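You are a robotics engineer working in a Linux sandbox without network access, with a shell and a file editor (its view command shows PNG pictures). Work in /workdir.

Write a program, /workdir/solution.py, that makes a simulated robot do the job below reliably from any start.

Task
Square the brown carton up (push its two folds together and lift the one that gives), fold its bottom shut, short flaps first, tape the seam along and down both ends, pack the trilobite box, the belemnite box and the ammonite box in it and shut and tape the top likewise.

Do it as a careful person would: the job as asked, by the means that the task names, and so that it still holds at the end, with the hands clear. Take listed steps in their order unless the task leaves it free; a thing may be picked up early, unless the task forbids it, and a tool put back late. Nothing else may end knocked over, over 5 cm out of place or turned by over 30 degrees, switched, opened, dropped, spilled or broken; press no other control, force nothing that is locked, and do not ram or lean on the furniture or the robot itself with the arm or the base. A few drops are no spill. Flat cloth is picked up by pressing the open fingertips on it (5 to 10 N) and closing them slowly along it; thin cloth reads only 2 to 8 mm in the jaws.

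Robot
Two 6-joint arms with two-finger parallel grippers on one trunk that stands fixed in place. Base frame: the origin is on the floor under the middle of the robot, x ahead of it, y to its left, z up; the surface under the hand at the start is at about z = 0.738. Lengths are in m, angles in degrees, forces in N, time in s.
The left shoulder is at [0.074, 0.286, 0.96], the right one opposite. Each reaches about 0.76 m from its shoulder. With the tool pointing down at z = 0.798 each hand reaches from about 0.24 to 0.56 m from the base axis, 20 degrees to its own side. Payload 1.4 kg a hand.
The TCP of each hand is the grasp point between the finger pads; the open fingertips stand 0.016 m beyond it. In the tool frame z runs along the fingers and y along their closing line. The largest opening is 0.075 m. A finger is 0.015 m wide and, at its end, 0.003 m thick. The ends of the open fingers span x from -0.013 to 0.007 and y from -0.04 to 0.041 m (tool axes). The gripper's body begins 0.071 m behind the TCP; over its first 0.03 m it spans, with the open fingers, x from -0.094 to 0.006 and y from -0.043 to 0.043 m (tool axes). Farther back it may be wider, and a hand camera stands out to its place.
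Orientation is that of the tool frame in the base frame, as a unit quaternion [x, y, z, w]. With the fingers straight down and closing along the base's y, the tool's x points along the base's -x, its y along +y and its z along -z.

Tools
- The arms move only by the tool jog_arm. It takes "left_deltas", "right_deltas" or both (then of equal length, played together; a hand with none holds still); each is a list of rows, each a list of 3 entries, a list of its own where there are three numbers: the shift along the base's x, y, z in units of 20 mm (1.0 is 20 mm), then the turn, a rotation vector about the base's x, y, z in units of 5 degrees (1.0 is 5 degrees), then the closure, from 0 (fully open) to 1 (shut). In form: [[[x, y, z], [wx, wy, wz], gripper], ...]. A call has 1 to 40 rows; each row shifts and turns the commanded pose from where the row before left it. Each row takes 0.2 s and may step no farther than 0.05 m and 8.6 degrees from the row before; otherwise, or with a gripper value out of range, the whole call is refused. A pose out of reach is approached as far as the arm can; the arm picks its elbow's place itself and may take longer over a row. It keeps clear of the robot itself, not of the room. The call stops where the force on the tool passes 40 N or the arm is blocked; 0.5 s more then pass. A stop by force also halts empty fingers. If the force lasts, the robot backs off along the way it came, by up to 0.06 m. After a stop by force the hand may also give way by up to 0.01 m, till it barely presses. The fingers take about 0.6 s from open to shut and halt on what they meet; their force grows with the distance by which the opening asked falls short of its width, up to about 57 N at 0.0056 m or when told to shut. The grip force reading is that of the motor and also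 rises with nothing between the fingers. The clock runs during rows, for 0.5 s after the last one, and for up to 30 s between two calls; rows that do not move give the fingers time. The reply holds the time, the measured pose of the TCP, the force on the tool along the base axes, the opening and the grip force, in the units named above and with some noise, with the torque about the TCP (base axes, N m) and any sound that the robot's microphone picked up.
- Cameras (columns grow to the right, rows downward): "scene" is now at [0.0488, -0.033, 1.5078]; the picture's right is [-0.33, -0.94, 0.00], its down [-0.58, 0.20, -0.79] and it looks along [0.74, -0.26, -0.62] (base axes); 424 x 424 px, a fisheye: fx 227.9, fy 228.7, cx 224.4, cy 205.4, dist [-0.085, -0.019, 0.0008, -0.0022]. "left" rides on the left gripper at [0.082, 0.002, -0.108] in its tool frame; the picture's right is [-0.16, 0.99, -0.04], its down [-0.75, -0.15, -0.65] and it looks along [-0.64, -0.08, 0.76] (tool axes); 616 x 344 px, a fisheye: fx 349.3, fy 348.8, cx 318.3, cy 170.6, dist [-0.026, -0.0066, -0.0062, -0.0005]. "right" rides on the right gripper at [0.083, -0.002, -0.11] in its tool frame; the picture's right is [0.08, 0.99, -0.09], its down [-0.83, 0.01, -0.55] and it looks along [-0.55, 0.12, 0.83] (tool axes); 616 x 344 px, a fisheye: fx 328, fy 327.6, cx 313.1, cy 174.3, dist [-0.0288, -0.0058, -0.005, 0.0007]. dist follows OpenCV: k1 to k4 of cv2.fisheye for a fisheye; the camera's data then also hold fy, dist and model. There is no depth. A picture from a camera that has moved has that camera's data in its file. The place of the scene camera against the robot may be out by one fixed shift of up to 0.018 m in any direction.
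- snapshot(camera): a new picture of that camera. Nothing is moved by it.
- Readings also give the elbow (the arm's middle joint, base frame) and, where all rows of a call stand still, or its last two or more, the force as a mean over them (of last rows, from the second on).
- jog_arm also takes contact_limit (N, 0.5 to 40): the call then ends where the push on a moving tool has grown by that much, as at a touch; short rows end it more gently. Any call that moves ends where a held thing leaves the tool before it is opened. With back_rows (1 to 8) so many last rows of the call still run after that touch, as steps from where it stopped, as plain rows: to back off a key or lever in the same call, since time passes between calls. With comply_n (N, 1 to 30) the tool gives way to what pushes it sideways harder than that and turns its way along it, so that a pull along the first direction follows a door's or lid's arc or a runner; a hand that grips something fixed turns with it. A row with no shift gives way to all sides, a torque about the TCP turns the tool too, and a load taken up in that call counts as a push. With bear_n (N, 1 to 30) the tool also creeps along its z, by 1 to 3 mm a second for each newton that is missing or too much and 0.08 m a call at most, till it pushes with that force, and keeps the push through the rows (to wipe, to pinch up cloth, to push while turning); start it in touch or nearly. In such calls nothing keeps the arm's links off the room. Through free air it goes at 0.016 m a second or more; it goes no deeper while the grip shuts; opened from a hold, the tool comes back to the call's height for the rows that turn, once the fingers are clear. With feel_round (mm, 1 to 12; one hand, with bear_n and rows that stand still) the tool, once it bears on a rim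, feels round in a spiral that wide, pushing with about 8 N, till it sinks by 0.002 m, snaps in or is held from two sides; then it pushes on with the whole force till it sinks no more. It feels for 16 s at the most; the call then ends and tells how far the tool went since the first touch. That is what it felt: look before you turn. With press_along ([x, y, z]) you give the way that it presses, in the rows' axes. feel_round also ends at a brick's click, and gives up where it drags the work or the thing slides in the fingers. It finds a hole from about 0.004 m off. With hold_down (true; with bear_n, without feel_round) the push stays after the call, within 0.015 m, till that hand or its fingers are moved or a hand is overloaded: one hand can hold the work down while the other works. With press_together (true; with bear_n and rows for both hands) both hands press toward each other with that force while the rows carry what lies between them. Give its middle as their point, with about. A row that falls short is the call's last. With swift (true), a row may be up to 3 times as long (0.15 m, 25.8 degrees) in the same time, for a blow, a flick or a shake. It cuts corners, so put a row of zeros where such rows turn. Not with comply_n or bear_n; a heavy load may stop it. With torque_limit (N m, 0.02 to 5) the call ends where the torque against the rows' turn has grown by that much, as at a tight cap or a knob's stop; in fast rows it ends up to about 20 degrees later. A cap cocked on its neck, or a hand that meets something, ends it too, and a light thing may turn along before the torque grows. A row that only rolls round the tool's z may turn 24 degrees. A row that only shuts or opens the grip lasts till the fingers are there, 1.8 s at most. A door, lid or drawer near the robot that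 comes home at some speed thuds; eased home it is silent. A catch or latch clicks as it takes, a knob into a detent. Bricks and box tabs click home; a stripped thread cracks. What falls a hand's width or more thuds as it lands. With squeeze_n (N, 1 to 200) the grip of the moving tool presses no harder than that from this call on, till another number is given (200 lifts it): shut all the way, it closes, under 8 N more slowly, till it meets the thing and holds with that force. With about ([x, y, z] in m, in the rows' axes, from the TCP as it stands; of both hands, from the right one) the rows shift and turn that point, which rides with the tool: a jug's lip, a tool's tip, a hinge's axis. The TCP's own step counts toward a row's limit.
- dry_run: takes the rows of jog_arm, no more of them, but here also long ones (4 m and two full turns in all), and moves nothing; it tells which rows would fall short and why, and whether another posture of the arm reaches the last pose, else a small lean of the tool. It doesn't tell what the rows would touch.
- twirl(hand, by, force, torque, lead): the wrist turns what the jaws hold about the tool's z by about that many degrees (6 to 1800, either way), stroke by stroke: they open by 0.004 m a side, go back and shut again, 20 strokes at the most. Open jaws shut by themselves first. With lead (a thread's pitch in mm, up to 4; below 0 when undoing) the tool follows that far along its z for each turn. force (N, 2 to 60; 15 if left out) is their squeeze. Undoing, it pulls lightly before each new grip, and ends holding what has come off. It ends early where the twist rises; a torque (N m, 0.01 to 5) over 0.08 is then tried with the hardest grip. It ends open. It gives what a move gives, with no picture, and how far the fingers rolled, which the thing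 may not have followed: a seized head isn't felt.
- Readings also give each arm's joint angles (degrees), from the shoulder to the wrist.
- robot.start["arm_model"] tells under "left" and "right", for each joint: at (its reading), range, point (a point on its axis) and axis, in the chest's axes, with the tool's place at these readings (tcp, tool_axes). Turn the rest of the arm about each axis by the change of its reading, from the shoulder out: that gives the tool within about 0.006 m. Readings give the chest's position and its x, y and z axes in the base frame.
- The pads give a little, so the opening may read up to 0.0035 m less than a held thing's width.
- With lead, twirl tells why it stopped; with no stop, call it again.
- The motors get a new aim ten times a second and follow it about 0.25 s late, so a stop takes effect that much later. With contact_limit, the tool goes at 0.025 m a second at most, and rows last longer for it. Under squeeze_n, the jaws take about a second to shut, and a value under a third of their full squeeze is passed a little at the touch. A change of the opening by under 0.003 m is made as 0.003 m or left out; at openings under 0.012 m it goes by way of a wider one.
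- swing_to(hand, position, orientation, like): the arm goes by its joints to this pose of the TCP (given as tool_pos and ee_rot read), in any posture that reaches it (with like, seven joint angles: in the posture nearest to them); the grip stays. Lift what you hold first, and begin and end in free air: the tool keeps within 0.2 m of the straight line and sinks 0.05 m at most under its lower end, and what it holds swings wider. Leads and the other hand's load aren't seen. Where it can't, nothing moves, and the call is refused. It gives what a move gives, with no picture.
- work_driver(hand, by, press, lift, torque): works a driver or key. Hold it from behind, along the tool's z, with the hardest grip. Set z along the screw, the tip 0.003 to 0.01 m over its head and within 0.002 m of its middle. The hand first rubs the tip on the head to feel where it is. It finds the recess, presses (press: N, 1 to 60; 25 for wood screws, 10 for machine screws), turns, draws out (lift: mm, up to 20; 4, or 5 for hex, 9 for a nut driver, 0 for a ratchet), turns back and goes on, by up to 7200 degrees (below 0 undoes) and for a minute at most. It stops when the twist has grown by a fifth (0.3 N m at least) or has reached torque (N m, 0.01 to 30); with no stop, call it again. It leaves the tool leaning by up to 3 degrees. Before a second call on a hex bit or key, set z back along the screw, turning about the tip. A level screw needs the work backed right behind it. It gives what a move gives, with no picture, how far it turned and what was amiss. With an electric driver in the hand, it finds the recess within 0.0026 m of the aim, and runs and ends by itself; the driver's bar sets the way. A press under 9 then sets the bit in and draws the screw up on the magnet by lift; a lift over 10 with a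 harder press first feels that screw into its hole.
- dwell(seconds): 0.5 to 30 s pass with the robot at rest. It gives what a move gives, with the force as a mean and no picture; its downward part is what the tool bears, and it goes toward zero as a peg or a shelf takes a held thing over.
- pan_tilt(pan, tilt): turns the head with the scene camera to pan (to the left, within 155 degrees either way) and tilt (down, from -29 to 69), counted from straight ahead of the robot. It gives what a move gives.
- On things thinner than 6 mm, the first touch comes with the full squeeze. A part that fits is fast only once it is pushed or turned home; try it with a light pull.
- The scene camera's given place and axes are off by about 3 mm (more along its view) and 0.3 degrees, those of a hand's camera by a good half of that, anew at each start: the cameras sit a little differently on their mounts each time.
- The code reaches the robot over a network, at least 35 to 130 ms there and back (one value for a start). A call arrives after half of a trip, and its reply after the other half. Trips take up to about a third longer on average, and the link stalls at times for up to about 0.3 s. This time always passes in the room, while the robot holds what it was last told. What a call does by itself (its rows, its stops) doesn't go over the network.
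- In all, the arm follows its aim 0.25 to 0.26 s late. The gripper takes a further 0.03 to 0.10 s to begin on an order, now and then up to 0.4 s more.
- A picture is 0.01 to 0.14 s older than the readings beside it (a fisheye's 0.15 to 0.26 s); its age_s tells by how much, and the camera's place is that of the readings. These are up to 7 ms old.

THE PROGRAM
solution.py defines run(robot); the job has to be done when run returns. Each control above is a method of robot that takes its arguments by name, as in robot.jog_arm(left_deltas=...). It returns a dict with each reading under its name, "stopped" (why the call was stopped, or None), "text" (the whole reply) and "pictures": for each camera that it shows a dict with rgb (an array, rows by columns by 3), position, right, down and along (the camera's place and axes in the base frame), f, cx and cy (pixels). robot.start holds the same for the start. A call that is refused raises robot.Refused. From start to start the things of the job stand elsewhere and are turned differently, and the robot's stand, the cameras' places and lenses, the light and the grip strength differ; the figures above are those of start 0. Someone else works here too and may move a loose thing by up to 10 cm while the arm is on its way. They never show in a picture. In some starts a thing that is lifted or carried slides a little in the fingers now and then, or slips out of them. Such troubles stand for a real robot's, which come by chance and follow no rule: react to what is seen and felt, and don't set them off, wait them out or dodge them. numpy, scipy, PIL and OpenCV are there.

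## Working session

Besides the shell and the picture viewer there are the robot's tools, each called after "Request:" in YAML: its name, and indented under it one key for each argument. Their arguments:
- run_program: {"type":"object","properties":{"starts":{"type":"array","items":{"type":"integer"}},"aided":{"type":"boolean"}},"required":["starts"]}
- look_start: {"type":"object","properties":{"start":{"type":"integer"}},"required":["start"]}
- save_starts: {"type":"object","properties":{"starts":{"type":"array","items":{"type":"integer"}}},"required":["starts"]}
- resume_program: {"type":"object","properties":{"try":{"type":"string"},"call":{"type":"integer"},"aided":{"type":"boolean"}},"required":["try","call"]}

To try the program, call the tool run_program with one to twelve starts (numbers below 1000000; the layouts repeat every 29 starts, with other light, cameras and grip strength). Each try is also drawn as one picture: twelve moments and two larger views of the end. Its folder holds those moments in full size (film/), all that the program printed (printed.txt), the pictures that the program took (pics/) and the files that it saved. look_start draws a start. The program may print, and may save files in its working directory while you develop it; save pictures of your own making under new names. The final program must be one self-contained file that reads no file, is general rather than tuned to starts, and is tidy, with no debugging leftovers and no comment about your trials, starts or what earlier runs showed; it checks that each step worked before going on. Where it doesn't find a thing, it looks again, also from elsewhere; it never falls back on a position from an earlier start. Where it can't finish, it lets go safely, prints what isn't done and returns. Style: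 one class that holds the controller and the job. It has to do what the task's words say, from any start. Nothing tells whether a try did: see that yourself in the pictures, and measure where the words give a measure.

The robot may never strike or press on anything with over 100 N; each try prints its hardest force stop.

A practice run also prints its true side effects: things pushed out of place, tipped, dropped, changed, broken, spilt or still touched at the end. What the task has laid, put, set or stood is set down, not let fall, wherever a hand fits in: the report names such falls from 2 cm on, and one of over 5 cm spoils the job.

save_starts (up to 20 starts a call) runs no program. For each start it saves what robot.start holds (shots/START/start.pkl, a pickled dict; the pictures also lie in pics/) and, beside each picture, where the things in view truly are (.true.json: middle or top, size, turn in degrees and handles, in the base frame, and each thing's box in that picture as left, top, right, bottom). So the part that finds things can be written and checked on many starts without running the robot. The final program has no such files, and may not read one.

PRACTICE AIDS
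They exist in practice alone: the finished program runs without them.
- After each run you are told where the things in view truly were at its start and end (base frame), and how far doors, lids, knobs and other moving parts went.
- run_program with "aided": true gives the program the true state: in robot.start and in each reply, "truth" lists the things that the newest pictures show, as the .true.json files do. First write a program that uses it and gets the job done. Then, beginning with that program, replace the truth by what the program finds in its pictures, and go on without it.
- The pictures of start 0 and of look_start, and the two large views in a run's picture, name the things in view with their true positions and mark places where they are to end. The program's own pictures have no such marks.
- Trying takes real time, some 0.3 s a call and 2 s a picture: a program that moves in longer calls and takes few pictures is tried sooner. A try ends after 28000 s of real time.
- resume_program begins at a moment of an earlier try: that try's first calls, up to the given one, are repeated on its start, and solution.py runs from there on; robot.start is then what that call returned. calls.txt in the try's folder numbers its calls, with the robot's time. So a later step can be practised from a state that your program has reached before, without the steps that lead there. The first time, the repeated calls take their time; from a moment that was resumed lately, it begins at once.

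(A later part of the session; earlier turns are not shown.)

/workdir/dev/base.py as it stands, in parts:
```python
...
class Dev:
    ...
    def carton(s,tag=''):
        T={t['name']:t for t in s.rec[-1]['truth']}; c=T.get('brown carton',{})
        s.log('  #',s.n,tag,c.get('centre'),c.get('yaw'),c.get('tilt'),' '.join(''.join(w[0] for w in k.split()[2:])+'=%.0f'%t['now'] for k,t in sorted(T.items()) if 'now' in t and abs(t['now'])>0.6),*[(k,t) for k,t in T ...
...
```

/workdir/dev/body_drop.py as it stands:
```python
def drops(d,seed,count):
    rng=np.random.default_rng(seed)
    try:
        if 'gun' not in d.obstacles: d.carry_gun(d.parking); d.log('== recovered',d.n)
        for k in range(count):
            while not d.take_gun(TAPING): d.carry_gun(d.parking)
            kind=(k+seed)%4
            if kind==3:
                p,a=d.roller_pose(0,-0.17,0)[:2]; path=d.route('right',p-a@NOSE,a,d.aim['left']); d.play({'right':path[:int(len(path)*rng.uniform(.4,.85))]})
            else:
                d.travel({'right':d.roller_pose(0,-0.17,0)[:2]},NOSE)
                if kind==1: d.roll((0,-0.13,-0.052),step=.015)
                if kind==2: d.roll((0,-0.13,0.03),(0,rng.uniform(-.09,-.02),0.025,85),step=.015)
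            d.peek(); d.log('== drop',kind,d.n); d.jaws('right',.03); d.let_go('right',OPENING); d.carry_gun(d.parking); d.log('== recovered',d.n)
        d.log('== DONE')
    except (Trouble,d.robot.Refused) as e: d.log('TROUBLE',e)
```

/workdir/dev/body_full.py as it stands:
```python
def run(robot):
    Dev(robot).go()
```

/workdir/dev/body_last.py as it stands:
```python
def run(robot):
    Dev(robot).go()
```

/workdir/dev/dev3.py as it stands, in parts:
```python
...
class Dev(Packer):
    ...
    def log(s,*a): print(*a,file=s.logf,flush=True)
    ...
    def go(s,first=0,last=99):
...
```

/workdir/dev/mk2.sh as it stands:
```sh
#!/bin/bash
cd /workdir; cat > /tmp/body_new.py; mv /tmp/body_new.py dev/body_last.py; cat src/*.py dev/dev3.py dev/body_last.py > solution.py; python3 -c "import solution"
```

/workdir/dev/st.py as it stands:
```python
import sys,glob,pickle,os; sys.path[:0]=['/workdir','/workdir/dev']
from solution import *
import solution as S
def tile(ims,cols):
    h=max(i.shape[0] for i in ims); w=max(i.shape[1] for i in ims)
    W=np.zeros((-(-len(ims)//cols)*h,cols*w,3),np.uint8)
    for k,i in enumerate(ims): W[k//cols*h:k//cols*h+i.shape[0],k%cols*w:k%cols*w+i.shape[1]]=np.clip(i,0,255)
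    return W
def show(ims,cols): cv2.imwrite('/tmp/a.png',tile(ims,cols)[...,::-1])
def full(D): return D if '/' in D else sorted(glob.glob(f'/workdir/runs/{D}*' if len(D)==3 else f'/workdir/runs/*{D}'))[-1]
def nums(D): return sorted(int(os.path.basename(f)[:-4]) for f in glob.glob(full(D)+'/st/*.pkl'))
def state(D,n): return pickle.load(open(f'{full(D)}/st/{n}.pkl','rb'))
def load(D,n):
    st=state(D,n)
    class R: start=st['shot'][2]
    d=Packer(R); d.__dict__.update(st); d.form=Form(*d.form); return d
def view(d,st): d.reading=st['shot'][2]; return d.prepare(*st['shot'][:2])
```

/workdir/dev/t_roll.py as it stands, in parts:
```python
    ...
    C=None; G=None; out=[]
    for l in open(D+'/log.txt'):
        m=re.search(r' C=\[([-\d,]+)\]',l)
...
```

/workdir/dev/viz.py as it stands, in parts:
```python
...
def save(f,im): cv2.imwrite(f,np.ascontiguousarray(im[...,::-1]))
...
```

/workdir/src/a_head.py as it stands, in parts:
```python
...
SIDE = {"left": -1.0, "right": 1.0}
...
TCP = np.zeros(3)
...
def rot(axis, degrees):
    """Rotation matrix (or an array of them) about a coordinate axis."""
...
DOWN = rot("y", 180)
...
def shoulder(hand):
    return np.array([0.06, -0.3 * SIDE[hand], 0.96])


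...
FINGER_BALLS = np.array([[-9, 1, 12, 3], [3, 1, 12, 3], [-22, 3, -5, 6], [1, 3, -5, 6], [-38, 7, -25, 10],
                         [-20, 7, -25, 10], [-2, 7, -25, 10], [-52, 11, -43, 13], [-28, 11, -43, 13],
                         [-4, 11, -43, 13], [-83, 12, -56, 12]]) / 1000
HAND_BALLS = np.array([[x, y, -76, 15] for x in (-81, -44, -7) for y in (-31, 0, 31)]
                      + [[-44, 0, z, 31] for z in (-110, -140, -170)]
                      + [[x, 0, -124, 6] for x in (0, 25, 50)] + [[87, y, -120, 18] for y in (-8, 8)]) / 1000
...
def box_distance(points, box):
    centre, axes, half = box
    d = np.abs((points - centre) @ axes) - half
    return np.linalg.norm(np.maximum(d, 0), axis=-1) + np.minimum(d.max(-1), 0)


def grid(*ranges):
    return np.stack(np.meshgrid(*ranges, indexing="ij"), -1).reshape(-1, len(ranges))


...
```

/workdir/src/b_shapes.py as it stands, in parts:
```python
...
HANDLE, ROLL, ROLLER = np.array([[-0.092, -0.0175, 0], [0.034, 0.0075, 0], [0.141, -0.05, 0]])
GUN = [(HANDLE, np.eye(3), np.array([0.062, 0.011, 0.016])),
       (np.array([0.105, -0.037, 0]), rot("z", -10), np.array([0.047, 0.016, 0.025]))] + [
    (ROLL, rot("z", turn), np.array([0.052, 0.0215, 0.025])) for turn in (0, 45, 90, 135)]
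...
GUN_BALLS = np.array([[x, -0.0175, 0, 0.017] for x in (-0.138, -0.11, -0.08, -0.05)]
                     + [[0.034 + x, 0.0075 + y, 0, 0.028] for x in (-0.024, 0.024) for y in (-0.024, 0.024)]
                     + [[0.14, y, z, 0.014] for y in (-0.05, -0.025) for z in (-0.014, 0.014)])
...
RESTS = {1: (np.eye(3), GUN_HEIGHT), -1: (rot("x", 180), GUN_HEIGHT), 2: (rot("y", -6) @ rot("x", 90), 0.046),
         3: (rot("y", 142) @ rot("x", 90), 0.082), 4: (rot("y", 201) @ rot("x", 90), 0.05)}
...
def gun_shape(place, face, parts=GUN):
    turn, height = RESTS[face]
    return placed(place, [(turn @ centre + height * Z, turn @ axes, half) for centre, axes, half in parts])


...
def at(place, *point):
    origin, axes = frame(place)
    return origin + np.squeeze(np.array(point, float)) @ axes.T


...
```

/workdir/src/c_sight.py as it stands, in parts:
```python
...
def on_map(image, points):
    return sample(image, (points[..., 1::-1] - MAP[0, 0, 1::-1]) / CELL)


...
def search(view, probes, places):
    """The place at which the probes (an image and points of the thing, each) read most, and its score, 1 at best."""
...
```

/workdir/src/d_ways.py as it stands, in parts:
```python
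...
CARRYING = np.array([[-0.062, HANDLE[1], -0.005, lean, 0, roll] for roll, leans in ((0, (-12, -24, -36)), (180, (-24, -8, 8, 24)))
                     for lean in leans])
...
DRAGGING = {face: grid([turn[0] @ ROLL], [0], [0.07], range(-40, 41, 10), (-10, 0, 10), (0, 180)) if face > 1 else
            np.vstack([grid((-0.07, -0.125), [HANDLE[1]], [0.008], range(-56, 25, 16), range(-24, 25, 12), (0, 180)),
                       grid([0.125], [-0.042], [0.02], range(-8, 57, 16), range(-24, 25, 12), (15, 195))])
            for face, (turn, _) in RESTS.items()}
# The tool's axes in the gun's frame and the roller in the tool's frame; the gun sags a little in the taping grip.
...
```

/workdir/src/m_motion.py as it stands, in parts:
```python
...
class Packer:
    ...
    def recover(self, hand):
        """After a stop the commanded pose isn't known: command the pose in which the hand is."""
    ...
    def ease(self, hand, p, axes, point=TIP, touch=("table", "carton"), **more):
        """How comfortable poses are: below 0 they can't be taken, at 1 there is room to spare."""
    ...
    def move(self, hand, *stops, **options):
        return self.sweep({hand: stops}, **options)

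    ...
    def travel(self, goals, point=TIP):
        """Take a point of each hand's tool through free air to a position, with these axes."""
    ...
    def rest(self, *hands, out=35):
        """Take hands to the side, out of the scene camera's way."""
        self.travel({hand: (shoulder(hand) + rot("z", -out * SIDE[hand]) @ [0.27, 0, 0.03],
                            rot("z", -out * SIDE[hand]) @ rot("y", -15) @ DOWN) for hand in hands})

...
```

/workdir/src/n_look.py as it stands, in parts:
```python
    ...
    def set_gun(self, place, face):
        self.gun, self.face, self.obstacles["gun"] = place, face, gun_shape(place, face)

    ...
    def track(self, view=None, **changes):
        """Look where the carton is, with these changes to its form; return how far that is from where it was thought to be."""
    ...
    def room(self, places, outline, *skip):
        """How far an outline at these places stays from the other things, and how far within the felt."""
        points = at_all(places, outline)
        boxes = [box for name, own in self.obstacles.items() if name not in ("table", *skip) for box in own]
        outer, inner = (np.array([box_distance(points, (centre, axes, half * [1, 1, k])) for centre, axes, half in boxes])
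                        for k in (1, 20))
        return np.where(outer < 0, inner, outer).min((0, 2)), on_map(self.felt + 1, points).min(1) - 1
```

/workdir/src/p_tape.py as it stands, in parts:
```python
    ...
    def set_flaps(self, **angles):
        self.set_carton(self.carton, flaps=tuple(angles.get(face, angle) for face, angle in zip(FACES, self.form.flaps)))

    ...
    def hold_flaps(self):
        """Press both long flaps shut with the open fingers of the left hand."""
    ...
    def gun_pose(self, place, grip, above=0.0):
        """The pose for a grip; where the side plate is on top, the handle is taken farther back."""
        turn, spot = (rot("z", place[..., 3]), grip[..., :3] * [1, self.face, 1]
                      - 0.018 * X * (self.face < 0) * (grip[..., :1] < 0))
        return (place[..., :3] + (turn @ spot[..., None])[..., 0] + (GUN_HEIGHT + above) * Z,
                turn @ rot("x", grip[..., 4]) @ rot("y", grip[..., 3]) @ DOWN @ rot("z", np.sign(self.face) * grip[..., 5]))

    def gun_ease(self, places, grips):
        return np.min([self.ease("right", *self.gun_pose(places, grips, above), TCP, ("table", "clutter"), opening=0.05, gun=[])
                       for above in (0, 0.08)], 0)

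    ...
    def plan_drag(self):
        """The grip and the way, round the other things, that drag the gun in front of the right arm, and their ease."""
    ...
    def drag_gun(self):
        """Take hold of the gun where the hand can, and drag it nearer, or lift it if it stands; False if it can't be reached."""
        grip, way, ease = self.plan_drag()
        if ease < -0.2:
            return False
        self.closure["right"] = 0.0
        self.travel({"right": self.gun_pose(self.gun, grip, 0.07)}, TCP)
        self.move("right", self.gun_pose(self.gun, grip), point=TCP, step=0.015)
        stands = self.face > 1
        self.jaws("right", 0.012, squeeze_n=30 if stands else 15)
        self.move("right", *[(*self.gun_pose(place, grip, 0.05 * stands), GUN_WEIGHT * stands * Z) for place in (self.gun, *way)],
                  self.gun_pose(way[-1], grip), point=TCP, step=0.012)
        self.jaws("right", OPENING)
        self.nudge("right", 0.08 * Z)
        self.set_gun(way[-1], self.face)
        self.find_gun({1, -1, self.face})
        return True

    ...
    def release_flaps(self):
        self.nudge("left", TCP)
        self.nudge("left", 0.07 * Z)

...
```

```bash
cd /workdir && cat > dev/t_reach.py <<'E'
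from st import *
import re
rng=np.random.default_rng(1); res=[]
def rake(d,gun):
    middle=at(gun,RESTS[d.face][0]@ROLL*[1,1,0]+0.054*Z)
    R=grid(range(-150,61,15),range(10,51,10))
    turn=rot('z',R[:,0]); axes=turn@rot('y',-R[:,1])@DOWN
    P=np.array([0.007,0,-0.012])
    return np.min([d.ease('right',middle+k*turn[...,0]+up*Z,axes,P,(),opening=0.07,close=2,**o) for k,up,o in((0.06,0,{}),(0.06,0.05,{}),(-0.02,0,{'gun':[]}))],0).max()
H=HANDLE[1]
SETS={'lean':grid([-0.06],[H],[0.016],(24,32,40),range(-24,25,12),(0,180)),
 'tilt36':np.vstack([grid((-0.06,-0.125),[H],[0.016],range(-56,41,16),(-36,36),(0,180)),grid([0.125],[-0.042],[0.02],range(-8,57,16),(-36,36),(15,195))]),
 'tilt48':np.vstack([grid((-0.06,-0.125),[H],[0.016],range(-56,41,16),(-48,48),(0,180)),grid([0.125],[-0.042],[0.02],range(-8,57,16),(-48,48),(15,195))]),
 'h36':grid((-0.06,-0.125),[H],[0.016],range(-56,41,16),(-36,36),(0,180)),
 'h48':grid((-0.06,-0.125),[H],[0.016],range(-56,41,16),(-48,48),(0,180)),
 'h60':grid((-0.06,-0.125),[H],[0.016],range(-56,41,16),(-60,60),(0,180))}
for D in sorted(glob.glob('/workdir/runs/106_*')+glob.glob('/workdir/runs/111_*')):
    m=re.search(r'== 13 .* call (\d+)',open(D+'/log.txt').read())
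    if not m: continue
    d=load(D,[n for n in nums(D) if n>=int(m[1])][0]); k=0
    while k<30:
        gun=np.array([rng.normal(.56,.1)+d.carton[0]-.44,rng.normal(-.57,.06)+d.carton[1]+.21,d.table,rng.normal(115,45)]); face=rng.choice([1,-1]); d.set_gun(gun,face)
        th,fe=d.room(gun[None],GUN_BALLS[:,:3]*[1,face,0]+.02*Z,'gun')
        if th[0]<-0.005 or on_map(d.felt+1,gun[None,:3])[0]-1<0.0: continue
        k+=1; res.append([max(d.gun_ease(gun,CARRYING).max(),d.gun_ease(gun,DRAGGING[face]).max()),rake(d,gun)]+[d.gun_ease(gun,g).max() for g in SETS.values()]+[np.linalg.norm(gun[:2]-shoulder('right')[:2])])
res=np.array(res); np.save('/tmp/reach.npy',res); names=['now','rake',*SETS]
for combo in(['now'],['now','rake'],['now','lean'],['now','lean','rake'],['now','lean','h36'],['now','lean','h36','h48'],['now','lean','h36','h48','h60'],['now','lean','tilt36'],['now','lean','tilt36','tilt48'],names):
    e=res[:,[names.index(c) for c in combo]].max(1); print(combo,'>-.2: %.3f  >0: %.3f'%((e>-.2).mean(),(e>0).mean()))
print(np.sort(res[e<=-.2,-1]).round(2))
E
time dev/py dev/t_reach.py
```

```text
['now'] >-.2: 0.931  >0: 0.926
['now', 'rake'] >-.2: 0.933  >0: 0.928
['now', 'lean'] >-.2: 0.931  >0: 0.926
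['now', 'lean', 'rake'] >-.2: 0.933  >0: 0.928
['now', 'lean', 'h36'] >-.2: 0.950  >0: 0.946
['now', 'lean', 'h36', 'h48'] >-.2: 0.956  >0: 0.952
['now', 'lean', 'h36', 'h48', 'h60'] >-.2: 0.959  >0: 0.957
['now', 'lean', 'tilt36'] >-.2: 0.961  >0: 0.957
['now', 'lean', 'tilt36', 'tilt48'] >-.2: 0.972  >0: 0.970
['now', 'rake', 'lean', 'tilt36', 'tilt48', 'h36', 'h48', 'h60'] >-.2: 0.976  >0: 0.976
[0.72 0.72 0.73 0.74 0.75 0.76 0.77 0.77 0.8  0.82 0.83 0.83 0.86]
real	0m15.489s
user	0m15.185s
sys	0m0.076s
```

```bash
cd /workdir && cat > /tmp/t.py <<'E'
from st import *
d=load('106_start2919',420); H=HANDLE[1]
gun=np.array([.597,-.547,d.table,114]); d.set_gun(gun,1)
for u,z in((-.07,.008),(-.055,.012)):
  print(u,z,'tilts -48..48')
  for lean in range(-8,57,8):
    print(lean,[round(float(d.gun_ease(gun,grid([u],[H],[z],[lean],[t],(0,180))).max()),1) for t in range(-48,49,12)])
E
dev/py /tmp/t.py; cp runs/112_start500008/pics/474_right.png /tmp/a.png
```

```text
-0.07 0.008 tilts -48..48
-8 [-7.1, -7.1, -7.9, -9.0, -10.1, -11.2, -12.4, -13.6, -14.8]
0 [-6.6, -6.7, -7.0, -8.0, -9.1, -10.3, -11.5, -12.7, -13.8]
8 [-6.2, -6.4, -6.6, -7.2, -8.2, -9.4, -10.5, -11.7, -12.9]
16 [-0.1, -6.2, -6.4, -6.5, -7.4, -8.5, -9.6, -10.7, -11.8]
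24 [1.0, 0.1, -6.3, -6.4, -6.7, -7.6, -8.6, -9.7, -10.8]
32 [1.0, 1.0, -0.4, -6.4, -6.6, -6.8, -7.7, -8.7, -9.7]
40 [1.0, 1.0, 1.0, -6.1, -6.7, -6.9, -7.0, -7.6, -8.5]
48 [0.9, 0.9, 0.7, 0.6, -6.2, -7.1, -7.4, -7.6, -7.7]
56 [0.3, 0.2, 0.2, 0.2, 0.2, -6.2, -6.9, -7.6, -8.3]
-0.055 0.012 tilts -48..48
-8 [-7.0, -7.1, -7.6, -8.6, -9.7, -10.9, -12.1, -13.3, -14.4]
0 [-6.5, -6.7, -6.7, -7.7, -8.8, -9.9, -11.1, -12.3, -13.5]
8 [-6.1, -6.4, -6.5, -6.9, -7.9, -9.0, -10.2, -11.4, -12.5]
16 [1.0, -6.1, -6.3, -6.4, -7.1, -8.2, -9.3, -10.4, -11.5]
24 [1.0, 1.0, -6.2, -6.4, -6.4, -7.3, -8.4, -9.4, -10.5]
32 [1.0, 1.0, 0.7, -6.4, -6.5, -6.6, -7.5, -8.4, -9.4]
40 [1.0, 1.0, 1.0, 0.2, -6.6, -6.8, -6.9, -7.4, -8.3]
48 [1.0, 1.0, 0.9, 0.8, -0.5, -6.8, -7.3, -7.4, -7.5]
56 [0.5, 0.4, 0.4, 0.4, 0.2, -5.7, -6.7, -7.4, -8.1]
```

View /tmp/a.png

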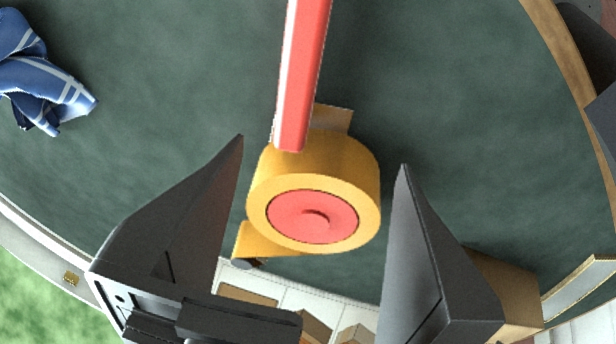

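```bash
cd /workdir && cat > /tmp/t.py <<'E'
from st import *
d=load('106_start2919',420); H=HANDLE[1]
gun=np.array([.4,-.55,d.table,0]); d.set_gun(gun,1); roll=gun_shape(gun,1,GUN[2:])
def gap(g):
    p,a=d.gun_pose(gun,np.array(g,float)); o=[];t=[]
    for w in(.022,.075):
        f=FINGER_BALLS+[0,w/2,0,0]; b=np.vstack([f,f*[1,-1,1,1],HAND_BALLS]); c=p+b[:,:3]@a.T
        o.append((np.min([box_distance(c,x) for x in roll],0)-b[:,3]).min()); t.append((c[:,2]-b[:,3]).min()-d.table)
    return '%3.0f/%2.0f'%(min(o)*1e3,min(t)*1e3)
for u,v,z,rolls,leans in((-.065,H,.012,(0,180),(-56,-40,-24,-8,8,24,32,40)),(-.125,H,.012,(0,180),(-56,-40,-24,8,24,32)),(.125,-.042,.02,(15,195),(-8,8,24,40,56))):
  print(u,z,'tilts -36,-24,0,24,36')
  for lean in leans:
    print('%3d'%lean,' | '.join(' '.join(gap([u,v,z,lean,t,r]) for t in(-36,-24,0,24,36)) for r in rolls))
E
dev/py /tmp/t.py
```

```text
-0.065 0.012 tilts -36,-24,0,24,36
-56  29/ 8  29/14  29/18  29/14  29/ 8 |  32/-30  32/-25  32/-8  32/-25  32/-30
-40  26/ 6  27/12  28/27  29/12  29/ 6 |  34/-9  34/-1  34/19  34/-1  34/-9
-24  14/ 6  15/11  23/26  23/11  24/ 6 |  36/ 4  36/ 9  36/23  36/ 9  36/ 4
 -8   1/ 5   4/11  11/26  15/11  16/ 5 |  39/ 5  39/10  39/25  39/10  39/ 5
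  8 -19/ 5 -12/10  -1/25   3/10   5/ 5 |  33/ 5  35/11  37/26  39/11  39/ 5
 24 -33/ 4 -29/ 9  -8/23 -11/ 9 -10/ 4 |  21/ 6  23/11  30/26  32/11  31/ 6
 32 -32/ 3 -32/ 9 -21/23 -17/ 9 -18/ 3 |   9/ 6  17/12  25/26  19/12  16/ 6
 40 -33/-9 -32/-1 -33/19 -25/-1 -27/-9 |  -7/ 6  -1/12   5/27   3/12   2/ 6
-0.125 0.012 tilts -36,-24,0,24,36
-56  89/ 8  89/14  89/18  89/14  89/ 8 |  92/-30  92/-25  92/-8  92/-25  92/-30
-40  85/ 6  85/12  87/27  88/12  88/ 6 |  94/-9  94/-1  94/19  94/-1  94/-9
-24  60/ 6  65/11  76/26  78/11  78/ 6 |  96/ 4  96/ 9  96/23  96/ 9  96/ 4
  8   7/ 5  13/10  23/25  28/10  29/ 5 |  53/ 5  63/11  76/26  73/11  70/ 5
 24 -13/ 4  -7/ 9  -3/23   3/ 9   5/ 4 |  24/ 6  34/11  43/26  35/11  31/ 6
 32 -17/ 3 -17/ 9  -6/23  -5/ 9  -4/ 3 |   9/ 6  17/12  25/26  17/12  12/ 6
0.125 0.02 tilts -36,-24,0,24,36
 -8  32/15  34/21  37/32  39/19  39/13 | -20/13  -8/19   6/32  17/19  19/13
  8  39/13  38/19  38/32  36/19  36/13 |  -5/13   3/19  17/32  22/21  24/15
 24  38/11  37/15  35/27  33/20  33/14 |  11/11  16/16  21/30  26/23  28/17
 40  34/ 8  34/11  32/20  31/ 8  31/-4 |  22/10  23/15  26/29  27/26  27/20
 56  30/-16  30/-16  30/-9  29/-14  29/-24 |  27/11  27/15  26/27  27/18  27/13
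```

```bash
cd /workdir && python3 - <<'E'
p='src/d_ways.py'; s=open(p).read()
old=s[s.index("            np.vstack([grid((-0.07, -0.125)"):s.index("            for face, (turn, _) in RESTS.items()}")]
new='''            np.vstack([grid((-0.065, -0.125), [HANDLE[1]], [0.011], (-56, -40, -24, -8), range(-36, 37, 12), [0]),
                       grid((-0.065, -0.125), [HANDLE[1]], [0.011], (-24, -8, 8, 24, 33), range(-36, 37, 12), [180]),
                       grid([0.125], [-0.042], [0.02], range(-8, 57, 16), range(-36, 37, 12), (15, 195))])
'''
open(p,'w').write(s.replace(old,new))
E
dev/mk2.sh < dev/body_full.py && cat > /tmp/t.py <<'E'
from st import *
import time
d=load('106_start2919',420)
gun=np.array([.597,-.547,d.table,114]); d.set_gun(gun,1); t=time.time(); print(d.plan_drag(),time.time()-t)
E
dev/py /tmp/t.py; dev/py dev/t_reach.py | head -1
```

```text
(array([-6.50e-02, -1.75e-02,  1.10e-02,  2.40e+01, -3.60e+01,  1.80e+02]), array([[  0.56033333,  -0.547     ,   0.74626792, 114.        ],
       [  0.52366667,  -0.547     ,   0.74626792, 114.        ],
       [  0.487     ,  -0.547     ,   0.74626792, 114.        ],
       [  0.45033333,  -0.547     ,   0.74626792, 114.        ],
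       [  0.41366667,  -0.547     ,   0.74626792, 114.        ],
       [  0.377     ,  -0.547     ,   0.74626792, 114.        ]]), np.float64(0.4037157669148892)) 0.47058749198913574
['now'] >-.2: 0.961  >0: 0.957
```

Request:
run_program:
  starts: [500008]
  aided: true

```text
start 500008: the program ran to its end; ended at 969 s after 537 calls; force stops 0; side effects: none; picture: runs/113_start500008/film.png
truly, at the start (base frame, m): brown carton middle [0.356, -0.187, 0.747], turned -85.0 degrees; trilobite box middle [0.32, 0.047, 0.772], turned 100.0 degrees; brown carton inside top [0.316, -0.19, 0.819], turned -85.0 degrees; belemnite box middle [0.244, 0.003, 0.772], turned -57.0 degrees; ammonite box middle [0.406, 0.095, 0.772], turned -65.0 degrees; brown carton left wall middle [0.353, -0.157, 0.754], turned to 2.0 degrees (shut 90.0, open 0.0); loan board middle [0.32, 0.047, 0.751], turned 120.0 degrees; brown carton left bottom flap middle [0.276, -0.164, 0.754], turned to 0.0 degrees (shut 90.0, open 0.0); brown carton front bottom flap middle [0.275, -0.194, 0.747], turned to 0.0 degrees (shut 90.0, open 0.0); brown carton back wall middle [0.368, -0.326, 0.756], turned to 178.0 degrees (shut 90.0, open 0.0); brown carton left top flap middle [0.43, -0.15, 0.754], turned to 0.0 degrees (shut 90.0, open 0.0); brown carton back bottom flap middle [0.287, -0.333, 0.756], turned to 0.0 degrees (shut 90.0, open 0.0); brown carton front top flap middle [0.437, -0.18, 0.747], turned to 0.0 degrees (shut 90.0, open 0.0); brown carton back top flap middle [0.449, -0.319, 0.756], turned to 0.0 degrees (shut 90.0, open 0.0); carton leaflet middle [0.671, -0.286, 0.878], turned -82.0 degrees; red tape gun middle [0.333, -0.55, 0.774], turned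 15.0 degrees
truly, at the end (base frame, m): brown carton middle [0.501, -0.209, 0.793], turned -85.0 degrees; ammonite box middle [0.447, -0.218, 0.767], turned -174.0 degrees; red tape gun middle [0.331, -0.552, 0.774], turned 14.0 degrees; brown carton right top flap middle [0.435, -0.284, 0.835], turned to 90.0 degrees (shut 90.0, open 0.0); brown carton right wall middle [0.44, -0.32, 0.793], turned to 87.7 degrees (shut 90.0, open 0.0); brown carton back top flap middle [0.394, -0.224, 0.838], turned to 90.3 degrees (shut 90.0, open 0.0); brown carton back wall middle [0.359, -0.228, 0.793], turned to 92.3 degrees (shut 90.0, open 0.0); brown carton front top flap middle [0.466, -0.212, 0.838], turned to 90.3 degrees (shut 90.0, open 0.0); brown carton back bottom flap middle [0.394, -0.224, 0.747], turned to 90.0 degrees (shut 90.0, open 0.0); brown carton left top flap middle [0.425, -0.152, 0.835], turned to 90.0 degrees (shut 90.0, open 0.0); brown carton left wall middle [0.42, -0.117, 0.793], turned to 87.6 degrees (shut 90.0, open 0.0)
truly, parts that move: brown carton left wall turns from 90 (shut) to 0 (open) degrees: 2 at the start, 2 to 135 on the way, 87.6 at the end; brown carton left bottom flap turns from 90 (shut) to 0 (open) degrees: 0 at the start, 0 to 113.2 on the way, 89.7 at the end; brown carton front bottom flap turns from 90 (shut) to 0 (open) degrees: 0 at the start, -0.2 to 90.4 on the way, 90 at the end; brown carton back wall turns from 90 (shut) to 0 (open) degrees: 178 at the start, 45 to 178 on the way, 92.3 at the end; brown carton left top flap turns from 90 (shut) to 0 (open) degrees: 0 at the start, 0 to 111.8 on the way, 90 at the end; brown carton back bottom flap turns from 90 (shut) to 0 (open) degrees: 0 at the start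, -6 to 90.4 on the way, 90 at the end; brown carton front top flap turns from 90 (shut) to 0 (open) degrees: 0 at the start, -3.5 to 90.4 on the way, 90.3 at the end; brown carton back top flap turns from 90 (shut) to 0 (open) degrees: 0 at the start, -0.4 to 90.4 on the way, 90.3 at the end
```

```bash
cd /workdir && grep -n "^== 1[2-5]\|STOP" runs/113_start500008/log.txt; N=$(grep -o "^== 13.*call [0-9]*" runs/113_start500008/log.txt | awk '{print $NF}'); dev/mk2.sh <<E
def run(robot):
    d=Dev(robot,'113_start500008',$N)
    for h in SIDE: d.recover(h)
    d.closure['right']=0.0
    del d.obstacles['gun']; d.track(); d.release_flaps(); d.go(13,15)
E
```

```text
431:== 12 folding the top call 363
495:== 13 taping the top from one end call 411
541:== 14 taping the top from the other end call 452
613:== 15 putting the tape gun back call 512
```

Request:
resume_program:
  try: "112_start500008"
  call: 473
  aided: true

```text
start 500008: the program ran to its end; ended at 1166 s after 165 calls; force stops 0; side effects: none; picture: runs/114_start500008/film.png
truly, at the start (base frame, m): brown carton middle [0.356, -0.187, 0.747], turned -85.0 degrees; trilobite box middle [0.32, 0.047, 0.772], turned 100.0 degrees; brown carton inside top [0.316, -0.19, 0.819], turned -85.0 degrees; belemnite box middle [0.244, 0.003, 0.772], turned -57.0 degrees; ammonite box middle [0.406, 0.095, 0.772], turned -65.0 degrees; brown carton left wall middle [0.353, -0.157, 0.754], turned to 2.0 degrees (shut 90.0, open 0.0); loan board middle [0.32, 0.047, 0.751], turned 120.0 degrees; brown carton left bottom flap middle [0.276, -0.164, 0.754], turned to 0.0 degrees (shut 90.0, open 0.0); brown carton front bottom flap middle [0.275, -0.194, 0.747], turned to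 0.0 degrees (shut 90.0, open 0.0); brown carton back wall middle [0.368, -0.326, 0.756], turned to 178.0 degrees (shut 90.0, open 0.0); brown carton left top flap middle [0.43, -0.15, 0.754], turned to 0.0 degrees (shut 90.0, open 0.0); brown carton back bottom flap middle [0.287, -0.333, 0.756], turned to 0.0 degrees (shut 90.0, open 0.0); brown carton front top flap middle [0.437, -0.18, 0.747], turned to 0.0 degrees (shut 90.0, open 0.0); brown carton back top flap middle [0.449, -0.319, 0.756], turned to 0.0 degrees (shut 90.0, open 0.0); carton leaflet middle [0.671, -0.286, 0.878], turned -82.0 degrees; red tape gun middle [0.333, -0.55, 0.774], turned 15.0 degrees
truly, at the end (base frame, m): brown carton middle [0.501, -0.205, 0.793], turned -82.0 degrees; trilobite box middle [0.435, -0.148, 0.771], turned -169.0 degrees; brown carton inside top [0.43, -0.215, 0.753], turned -82.0 degrees; belemnite box middle [0.457, -0.275, 0.771], turned -172.0 degrees; ammonite box middle [0.448, -0.212, 0.767], turned -170.0 degrees; red tape gun middle [0.334, -0.548, 0.774], turned 15.0 degrees; brown carton right top flap middle [0.438, -0.284, 0.835], turned to 90.0 degrees (shut 90.0, open 0.0); brown carton right wall middle [0.444, -0.319, 0.793], turned to 87.6 degrees (shut 90.0, open 0.0); brown carton back top flap middle [0.395, -0.226, 0.838], turned to 90.3 degrees (shut 90.0, open 0.0); brown carton back wall middle [0.36, -0.231, 0.793], turned to 92.4 degrees (shut 90.0, open 0.0); brown carton front top flap middle [0.466, -0.21, 0.838], turned to 90.3 degrees (shut 90.0, open 0.0); brown carton back bottom flap middle [0.395, -0.226, 0.747], turned to 90.0 degrees (shut 90.0, open 0.0); brown carton left top flap middle [0.423, -0.152, 0.835], turned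 to 90.0 degrees (shut 90.0, open 0.0); brown carton front bottom flap middle [0.466, -0.21, 0.747], turned to 90.0 degrees (shut 90.0, open 0.0); brown carton left bottom flap middle [0.423, -0.152, 0.751], turned to 89.7 degrees (shut 90.0, open 0.0); brown carton left wall middle [0.417, -0.117, 0.793], turned to 87.6 degrees (shut 90.0, open 0.0)
truly, parts that move: brown carton left wall turns from 90 (shut) to 0 (open) degrees: 2 at the start, 2 to 135 on the way, 87.6 at the end; brown carton left bottom flap turns from 90 (shut) to 0 (open) degrees: 0 at the start, 0 to 111 on the way, 89.7 at the end; brown carton front bottom flap turns from 90 (shut) to 0 (open) degrees: 0 at the start, 0 to 90.4 on the way, 90 at the end; brown carton back wall turns from 90 (shut) to 0 (open) degrees: 178 at the start, 45 to 178 on the way, 92.4 at the end; brown carton left top flap turns from 90 (shut) to 0 (open) degrees: 0 at the start, 0 to 110.6 on the way, 90 at the end; brown carton back bottom flap turns from 90 (shut) to 0 (open) degrees: 0 at the start, -5.2 to 90.4 on the way, 90 at the end; brown carton front top flap turns from 90 (shut) to 0 (open) degrees: 0 at the start, -4.5 to 90.4 on the way, 90.3 at the end; brown carton back top flap turns from 90 (shut) to 0 (open) degrees: 0 at the start, -7.9 to 90.4 on the way, 90.3 at the end
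```

```bash
cd /workdir && dev/gl 114 | head -60
```

```text
== 13 taping the top from one end call 416
 note gun [.599,-.548,114] .867 1
! plan_drag ([-65,-18,11,33,-36,180] .. 1) .5s
425 t910 drag<move r [659,-602,820] e[18,-2,35] w75 gun=[597,-551,775,118,0]
426 t914 jaws<drag r [651,-597,794] e[10,3,9] w12 gun=[597,-551,774,118,0]
427 t920 drag<move r [434,-606,802] e[13,-6,17] w12 gun=[466,-537,774,41,0]
428 t921 jaws<drag r [441,-608,816] e[20,-8,31] w74 gun=[461,-544,778,39,6]
429 t922 drag<move r [440,-610,865] e[8,-2,9] w75 gun=[461,-544,774,34,0]
 note gun [.464,-.544,34] .882 1
! plan_carry ([-62,-18,-5,-12,0,0] [320,-658,10] 1) 
439 t937 jaws<pick_up r [417,-598,770] e[2,-2,1] w22 gun=[462,-545,774,34,0]
455 t960 jaws<pick_up r [274,-687,772] e[-1,0,0] w22 gun=[323,-660,775,10,0]
 # 458 scene gun=[451,-415,973,37,92]
 # 467 scene gun=[444,-366,1009,-5,94]
 # 473 right gun=[428,-274,1112,-42,94]
! lay_strip True .9s
 note [.42,.527,.546,.558,.56,.874,.809,.802,.782,.781,.812,.734,.739,.732]
== 14 taping the top from the other end call 485
512 t1069 jaws<pick_up r [284,-688,773] e[0,-1,0] w22 gun=[332,-660,775,11,0]
 # 515 scene gun=[467,-428,975,16,94]
 # 531 scene gun=[446,-383,1006,0,95]
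 # 538 right gun=[434,-291,1112,-32,96]
! lay_strip True 1.1s
 note [.422,.558,.595,.583,.571,.913,.847,.848,.82,.764,.811,.687,.804,.838,.808,.787,.767]
== 15 putting the tape gun back call 550
! plan_carry ([-62,-18,-5,-12,0,0] [328,-553,15] 1) 
558 t1142 jaws<pick_up r [264,-689,770] e[2,-1,1] w22 gun=[327,-659,775,10,0]
== DONE
```

```bash
cd /workdir && python3 - <<'E'
p='src/p_tape.py'; s=open(p).read()
old='''        self.closure["right"] = 0.0
        self.travel({"right": self.gun_pose(self.gun, grip, 0.07)}, TCP)
        self.move("right", self.gun_pose(self.gun, grip), point=TCP, step=0.015)
        stands = self.face > 1
'''
new='''        (p, axes), stands, self.closure["right"] = self.gun_pose(self.gun, grip), self.face > 1, 0.0
        self.travel({"right": (p + 0.02 * Z - 0.05 * axes[:, 2], axes)}, TCP)
        self.move("right", (p, axes), point=TCP, step=0.015)
'''
assert old in s
open(p,'w').write(s.replace(old,new))
E
(cat dev/body_drop.py; cat <<E
def run(robot):
    d=Dev(robot,'113_start500008',411)
    for h in SIDE: d.recover(h)
    d.closure['right']=0.0
    del d.obstacles['gun']; d.track(); d.release_flaps(); d.set_flaps(near=50,far=50); d.rest('right'); d.hold_flaps(); drops(d,1,8)
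E
) | dev/mk2.sh
```

```text
(no output)
```

Request:
resume_program:
  try: "112_start500008"
  call: 473
  aided: true

```text
start 500008: the program ran to its end; ended at 1223 s after 163 calls; force stops 0; side effects: loan back top is still touched; loan front top is still touched; picture: runs/115_start500008/film.png
truly, at the start (base frame, m): brown carton middle [0.356, -0.187, 0.747], turned -85.0 degrees; trilobite box middle [0.32, 0.047, 0.772], turned 100.0 degrees; brown carton inside top [0.316, -0.19, 0.819], turned -85.0 degrees; belemnite box middle [0.244, 0.003, 0.772], turned -57.0 degrees; ammonite box middle [0.406, 0.095, 0.772], turned -65.0 degrees; brown carton left wall middle [0.353, -0.157, 0.754], turned to 2.0 degrees (shut 90.0, open 0.0); loan board middle [0.32, 0.047, 0.751], turned 120.0 degrees; brown carton left bottom flap middle [0.276, -0.164, 0.754], turned to 0.0 degrees (shut 90.0, open 0.0); brown carton front bottom flap middle [0.275, -0.194, 0.747], turned to 0.0 degrees (shut 90.0, open 0.0); brown carton back wall middle [0.368, -0.326, 0.756], turned to 178.0 degrees (shut 90.0, open 0.0); brown carton left top flap middle [0.43, -0.15, 0.754], turned to 0.0 degrees (shut 90.0, open 0.0); brown carton back bottom flap middle [0.287, -0.333, 0.756], turned to 0.0 degrees (shut 90.0, open 0.0); brown carton front top flap middle [0.437, -0.18, 0.747], turned to 0.0 degrees (shut 90.0, open 0.0); brown carton back top flap middle [0.449, -0.319, 0.756], turned to 0.0 degrees (shut 90.0, open 0.0); carton leaflet middle [0.671, -0.286, 0.878], turned -82.0 degrees; red tape gun middle [0.333, -0.55, 0.774], turned 15.0 degrees
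truly, at the end (base frame, m): brown carton middle [0.345, -0.218, 0.793], turned 100.0 degrees; brown carton right top flap middle [0.405, -0.138, 0.835], turned to 90.0 degrees (shut 90.0, open 0.0); brown carton right wall middle [0.398, -0.103, 0.793], turned to 87.6 degrees (shut 90.0, open 0.0); brown carton back top flap middle [0.45, -0.194, 0.839], turned to 90.0 degrees (shut 90.0, open 0.0); brown carton front top flap middle [0.38, -0.212, 0.838], turned to 90.3 degrees (shut 90.0, open 0.0); brown carton right bottom flap middle [0.405, -0.138, 0.751], turned to 89.7 degrees (shut 90.0, open 0.0); brown carton back wall middle [0.485, -0.188, 0.793], turned to 92.4 degrees (shut 90.0, open 0.0); loan board middle [0.32, 0.047, 0.751], turned 120.0 degrees; carton leaflet middle [0.679, -0.181, 0.878], turned -87.0 degrees; red tape gun middle [0.323, -0.677, 0.795], turned 58.0 degrees
truly, parts that move: brown carton left wall turns from 90 (shut) to 0 (open) degrees: 2 at the start, 2 to 87.6 on the way, 87.6 at the end; brown carton left bottom flap turns from 90 (shut) to 0 (open) degrees: 0 at the start, 0 to 89.7 on the way, 89.7 at the end; brown carton front bottom flap turns from 90 (shut) to 0 (open) degrees: 0 at the start, 0 to 90 on the way, 90 at the end; brown carton back wall turns from 90 (shut) to 0 (open) degrees: 178 at the start, 92.4 to 178 on the way, 92.4 at the end; brown carton left top flap turns from 90 (shut) to 0 (open) degrees: 0 at the start, 0 to 90 on the way, 90 at the end; brown carton back bottom flap turns from 90 (shut) to 0 (open) degrees: 0 at the start, 0 to 0 on the way, 0 at the end; brown carton front top flap turns from 90 (shut) to 0 (open) degrees: 0 at the start, 0 to 90.4 on the way, 90.3 at the end;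 brown carton back top flap turns from 90 (shut) to 0 (open) degrees: 0 at the start, 0 to 90 on the way, 90 at the end
```

```bash
cd /workdir && dev/gl 115 | grep -v "pick_up\|plan_carry" | head -100
```

```text
 # 414 scene C=[416,-205,793,-171,90] ftf=82 btf=76 rtf=89 lea=[681,-280,878,-79,0] gun=[597,-547,774,114,0]
 note gun [.599,-.548,114] .860 1
! plan_drag ([-65,-18,11,33,-36,180] .. 1) 
425 t909 drag<move r [643,-599,787] e[2,1,1] w75 gun=[597,-547,774,115,0]
426 t914 jaws<drag r [648,-604,793] e[7,-3,8] w13 lea=[682,-280,878,-79,0] gun=[608,-545,774,127,0]
 STOP row 5 (right hand): the held thing left the tool; the commanded pose is now the measured one 
431 t921 jaws<drag r [623,-603,768] e[6,2,6] w75 lea=[683,-279,878,-78,0] gun=[614,-541,774,134,0]
 note gun [.616,-.545,135] .870 1
! plan_drag ([125,-42,20,24,0,195] .. .409) 
437 t937 jaws<drag r [557,-434,798] e[0,-7,4] w21 lea=[690,-274,878,-76,0] gun=[631,-536,774,138,0]
 STOP row 8 (right hand): the held thing left the tool; the commanded pose is now the measured one 
441 t942 drag<move l [406,-147,837] e[-3,6,-6] F[-1,1,-19] w45 lea=[694,-255,878,-76,0] gun=[620,-504,774,157,0]
 note gun [.623,-.508,156.5] .696 1
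! plan_drag ([125,-42,20,8,0,195] .. 1) 
448 t959 jaws<drag r [523,-418,792] e[-2,1,-3] w32 lea=[695,-254,878,-76,0] gun=[625,-505,774,154,0]
449 t965 drag<move r [315,-474,793] e[3,2,-1] w14 lea=[679,-181,878,-87,0] gun=[439,-443,774,-156,0]
 note gun [.441,-.446,204] .966 1
== recovered 470
 # 482 scene gun=[444,-377,916,33,92]
== drop 1 482
 note gun [.424,-.443,260.5] 1.081 3
! plan_drag ([-22,0,70,0,0,0] .. .8) .5s
489 t1034 drag<carry r [424,-417,841] e[-4,3,-4] w75 gun=[409,-468,824,67,90]
490 t1036 jaws<drag r [422,-416,840] e[-6,5,-4] w51 gun=[376,-543,796,67,92]
491 t1041 drag<carry r [372,-552,843] e[-8,1,-2] w50 gun=[321,-673,797,60,96]
492 t1042 jaws<drag r [375,-555,843] e[-5,-1,-2] w75 gun=[325,-676,795,58,90]
 note gun [.331,-.633,152] 1.069 3
498 t1054 topple<carry r [382,-600,911] e[8,-1,-1] w0 gun=[323,-677,795,58,90]
 note gun [.33,-.634,151] 1.057 3
 note gun [.323,-.707,25] .789 1
 note hub [.272,-.754,28.75] .640
 note hub [.27,-.762,53.031] .231
 note gun [.323,-.707,25] .791 1
 note hub [.272,-.754,28.6] .656
 note hub [.267,-.759,54.906] .222
 note gun [.323,-.707,25] .788 1
 note hub [.272,-.754,28.225] .642
 note hub [.268,-.76,54.594] .221
 note gun [.323,-.707,25] .793 1
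 note hub [.271,-.754,28.5] .645
 note hub [.266,-.757,54.4] .229
 note gun [.323,-.708,25] .793 1
 note hub [.27,-.754,29.325] .588
 note hub [.268,-.758,54.012] .221
 note gun [.323,-.707,25] .790 1
 note hub [.272,-.754,28.2] .705
 note hub [.27,-.763,52.5] .255
 note gun [.323,-.707,25] .790 1
 note hub [.271,-.754,28.35] .755
 note hub [.266,-.757,54.388] .238
 note gun [.323,-.707,25] .790 1
 note hub [.271,-.755,28.2] .656
 note hub [.267,-.759,54.175] .232
 note gun [.323,-.707,25] .786 1
 note hub [.271,-.754,29.169] .656
 note hub [.27,-.764,52.988] .241
 note gun [.323,-.707,25] .789 1
TROUBLE the tape gun can't be brought to its place
```

```bash
cd /workdir && ls runs/115_start500008/v*.png | tr '\n' ' ' | sed 's|runs/115_start500008/||g'; cat > /tmp/t.py <<'E'
from st import *
D='115_start500008'; ims=[]
for f in sorted(glob.glob(full(D)+'/v*.png')):
    n=int(f.split('/v')[-1][:3])
    if n<483 or n>506: continue
    a=cv2.imread(f)[...,::-1]
    a=cv2.resize(a[130:290,230:390],(400,400),interpolation=cv2.INTER_CUBIC) if 'scene' in f else a[:,110:510]
    a=np.ascontiguousarray(a); cv2.putText(a,str(n),(5,15),0,.5,(255,255,0)); ims.append(a)
show(ims[:6],3)
E
dev/py /tmp/t.py; sed -n '/def look/,/def set_camera/p;/def spot_hub/,/def spot_leaflet/p;/def vantages/,/def calibrate/p;/def spot_fallen_box/,/def vantages/p' src/n_look.py; sed -n '/^def fit/,/^def [a-eg-z]/p' src/c_sight.py
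```

```text
v414_scene.png v419_scene.png v423_scene.png v434_scene.png v445_scene.png v453_scene.png v456_right.png v470_right.png v473_right.png v482_scene.png v487_scene.png v495_scene.png v500_scene.png v502_scene.png v505_right.png v508_right.png v510_scene.png v513_right.png v516_right.png v518_scene.png v521_right.png v524_right.png v526_scene.png v529_right.png v532_right.png v534_scene.png v537_right.png v540_right.png v542_scene.png v545_right.png v548_right.png v550_scene.png v553_right.png v556_right.png v558_scene.png v561_right.png v564_right.png v566_scene.png v569_right.png v572_right.png v574_scene.png     def look(self, camera="scene"):
        if camera in SIDE:
            self.call("dwell", seconds=0.6)
        return self.prepare(camera, self.call("snapshot", camera=camera)["pictures"][camera])

    def prepare(self, camera, picture):
        """A view from where the camera truly is, in which the arms are marked."""
        view = dict(view_of(picture), camera=camera)
        if camera == "scene":
            view["mount"] = view["position"]
        else:
            p, axes = np.array(self.reading[camera + "_tool_pos"]), from_quaternion(self.reading[camera + "_ee_rot"])
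            view["mount"], view["joints"] = ((view["position"] - p) @ axes, axes.T @ view["axes"]), self.joints(camera)
        self.set_camera(view)
        clear = 1 - silhouette(view, [(STAND[0] + y * Y, STAND[1], STAND[2] * [1, 0.1, 1])
                                      for y in np.arange(-0.42, 0.43, 0.07) if camera == "scene"])
        for hand in SIDE:
            centres, radii = self.balls(hand, *self.pose(hand), self.width(hand))
            limbs = np.linspace(centres[-1], [centres[-5], shoulder(hand) - 0.06 * Z], 12).reshape(-1, 3)
            centres, radii = np.vstack([centres, limbs]), np.r_[radii, [0.038] * 24] + (0.005 if hand == camera else 0.012)
            ahead = (centres - view["position"]) @ view["axes"]
            for pixel, radius, q in zip(project(view, centres), radii, ahead):
                if q[2] > radius:
                    cv2.circle(clear, (int(pixel[0]), int(pixel[1])),
                               int(view["focus"][0] * radius / np.linalg.norm(q)) + 1, 0, -1)
        view["clear"] = clear * (cv2.blur(view["rgb"].max(-1), (5, 5)) > 14)
        classify(view, self.table, self.brown, self.green)
        return view

    def set_camera(self, view):
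    def spot_hub(self, view):
        """The gun on its proper face in a view from close by, by its red handle and its red hub."""
        handle, hub = HANDLE + grid(np.linspace(-0.02, 0.055, 5), [0], [GUN_HEIGHT + 0.014]), ROLL + (GUN_HEIGHT + 0.026) * Z
        red = np.maximum(view["red"], view["glare"])
        place, score = home_in(view, [(red, handle), (red, ring(hub, 0.027)), (1 - view["red"], ring(hub, 0.047)),
                                      (1 - red, np.vstack([handle[:4] + 0.022 * Y, handle[:4] - 0.022 * Y, ring(hub, 0.066)]))],
                               self.places(0.008, self.gun[3] + np.arange(-25, 26, 5), self.gun, 0.05))
        return fit(view, (red + view["red"] / 2 - 0.75) * view["clear"],
                   lambda p: gun_shape(p, 1, RED_PARTS), place, [0.002, 0.002, 0, 1])[0], score

    def spot_leaflet(self, view):
    def spot_fallen_box(self, view, name, places):
        """The place of a box on whichever face, by its colour and as if it stood upright; or None."""
        colour = paint(view["tint"], name)
        size = int(0.035 * view["focus"][0] / np.linalg.norm(places.mean(0)[:3] - view["position"]))
        colour = cv2.morphologyEx(cv2.morphologyEx(colour, cv2.MORPH_OPEN, np.ones((3, 3))),
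                                  cv2.MORPH_CLOSE, np.ones((size | 1,) * 2))
        places = places[self.room(places, np.array([0.02 * Z]), name, "board")[0] > 0.005]
        start = search(view, [(colour, ring(0.025 * Z, 0.02)), (colour, ring(0.025 * Z, 0.008))], places)[0]
        start[2] += BOARD_HEIGHT * (box_distance(start[:3] + 0.005 * Z, self.obstacles["board"][0]) < 0)
        weights, guesses = (2 * colour - 1) * view["clear"], []
        for shape in ([(half * Z, np.eye(3), half)] for half in BOX_RESTS):
            for turn in (0, 60, 120):
                place = fit(view, weights, lambda p: placed(p, shape), start + [0, 0, 0, turn], [0.008, 0.008, 0, 16])[0]
                guesses.append((weights[silhouette(view, placed(place, shape)) > 0], place + [0, 0, BOX_HEIGHT, 0]))
        covered, place = max(guesses, key=lambda guess: guess[0].sum())
        self.note("fallen", place, covered.mean())
        return place if covered.sum() > 0.3 * covered.size else None

    def vantages(self, hand, target, count):
    def vantages(self, hand, target, count):
        """Poses, as unlike as may be, from which a hand's camera overlooks a target."""
        for steep, near in ((0.72, 0.32), (0.64, 0.35), (0.56, 0.38), (0.48, 0.44), (0.4, 0.55)):
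            stances = np.vstack([STANCES[STANCES @ GAZE @ Z < -steep]] * 2)
            poses = target - stances @ CAMERA - stances @ GAZE * np.repeat([near, near + 0.09], len(stances) // 2)[:, None]
            q = inverse(hand, poses, stances)
            able = np.nonzero((joint_margin(q) > 10) & (np.abs(q[:, [0, 5]]).max(1) < 65))[0]
            if len(able) > 40:
                break
        ease = self.ease(hand, poses[able] - 0.03 * Z, stances[able], TCP, (), opening=OPENING)
        able = able[ease > ease.max() - 0.1]
        unlike = np.linalg.norm((q[able, None] - q[able]) * [1, 1, 1, 1, 1, 0.3], axis=-1)
        picks = [unlike.sum(1).argmax()]
        while len(picks) < count:
            picks.append(unlike[picks].min(0).argmax())
        return [(poses[i], stances[i]) for i in sorted(able[picks], key=lambda i: q[i, 4])]

    def calibrate(self, views, place):
def fit(view, weights, shape, start, steps):
    """The parameters whose shape covers most weight, and the share that this is of all the weight around it."""
    cols, rows, width, height = cv2.boundingRect(spread(silhouette(view, shape(start)), 81).astype(np.uint8))
    if not width:
        return start, 0.0
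    window = cv2.resize(weights[rows:rows + height, cols:cols + width].astype(np.float32), None, fx=3, fy=3)

    def covered(parameters):
        return window[silhouette(view, shape(parameters), (cols, rows), 3, window.shape) > 0]

    best, moves = np.array(start, float), np.diag(steps)[np.nonzero(steps)]
    most = covered(best).sum()
    for scale in 0.5 ** np.arange(6):
        for _ in range(8):
            before = most
            for move in np.vstack([moves, -moves]) * scale:
                gain = covered(best + move).sum()
                if gain > most:
                    best, most = best + move, gain
            if most == before:
                break
    return best, most / (window[window > 0].sum() + 500)


def trace(view, near, reach):
```

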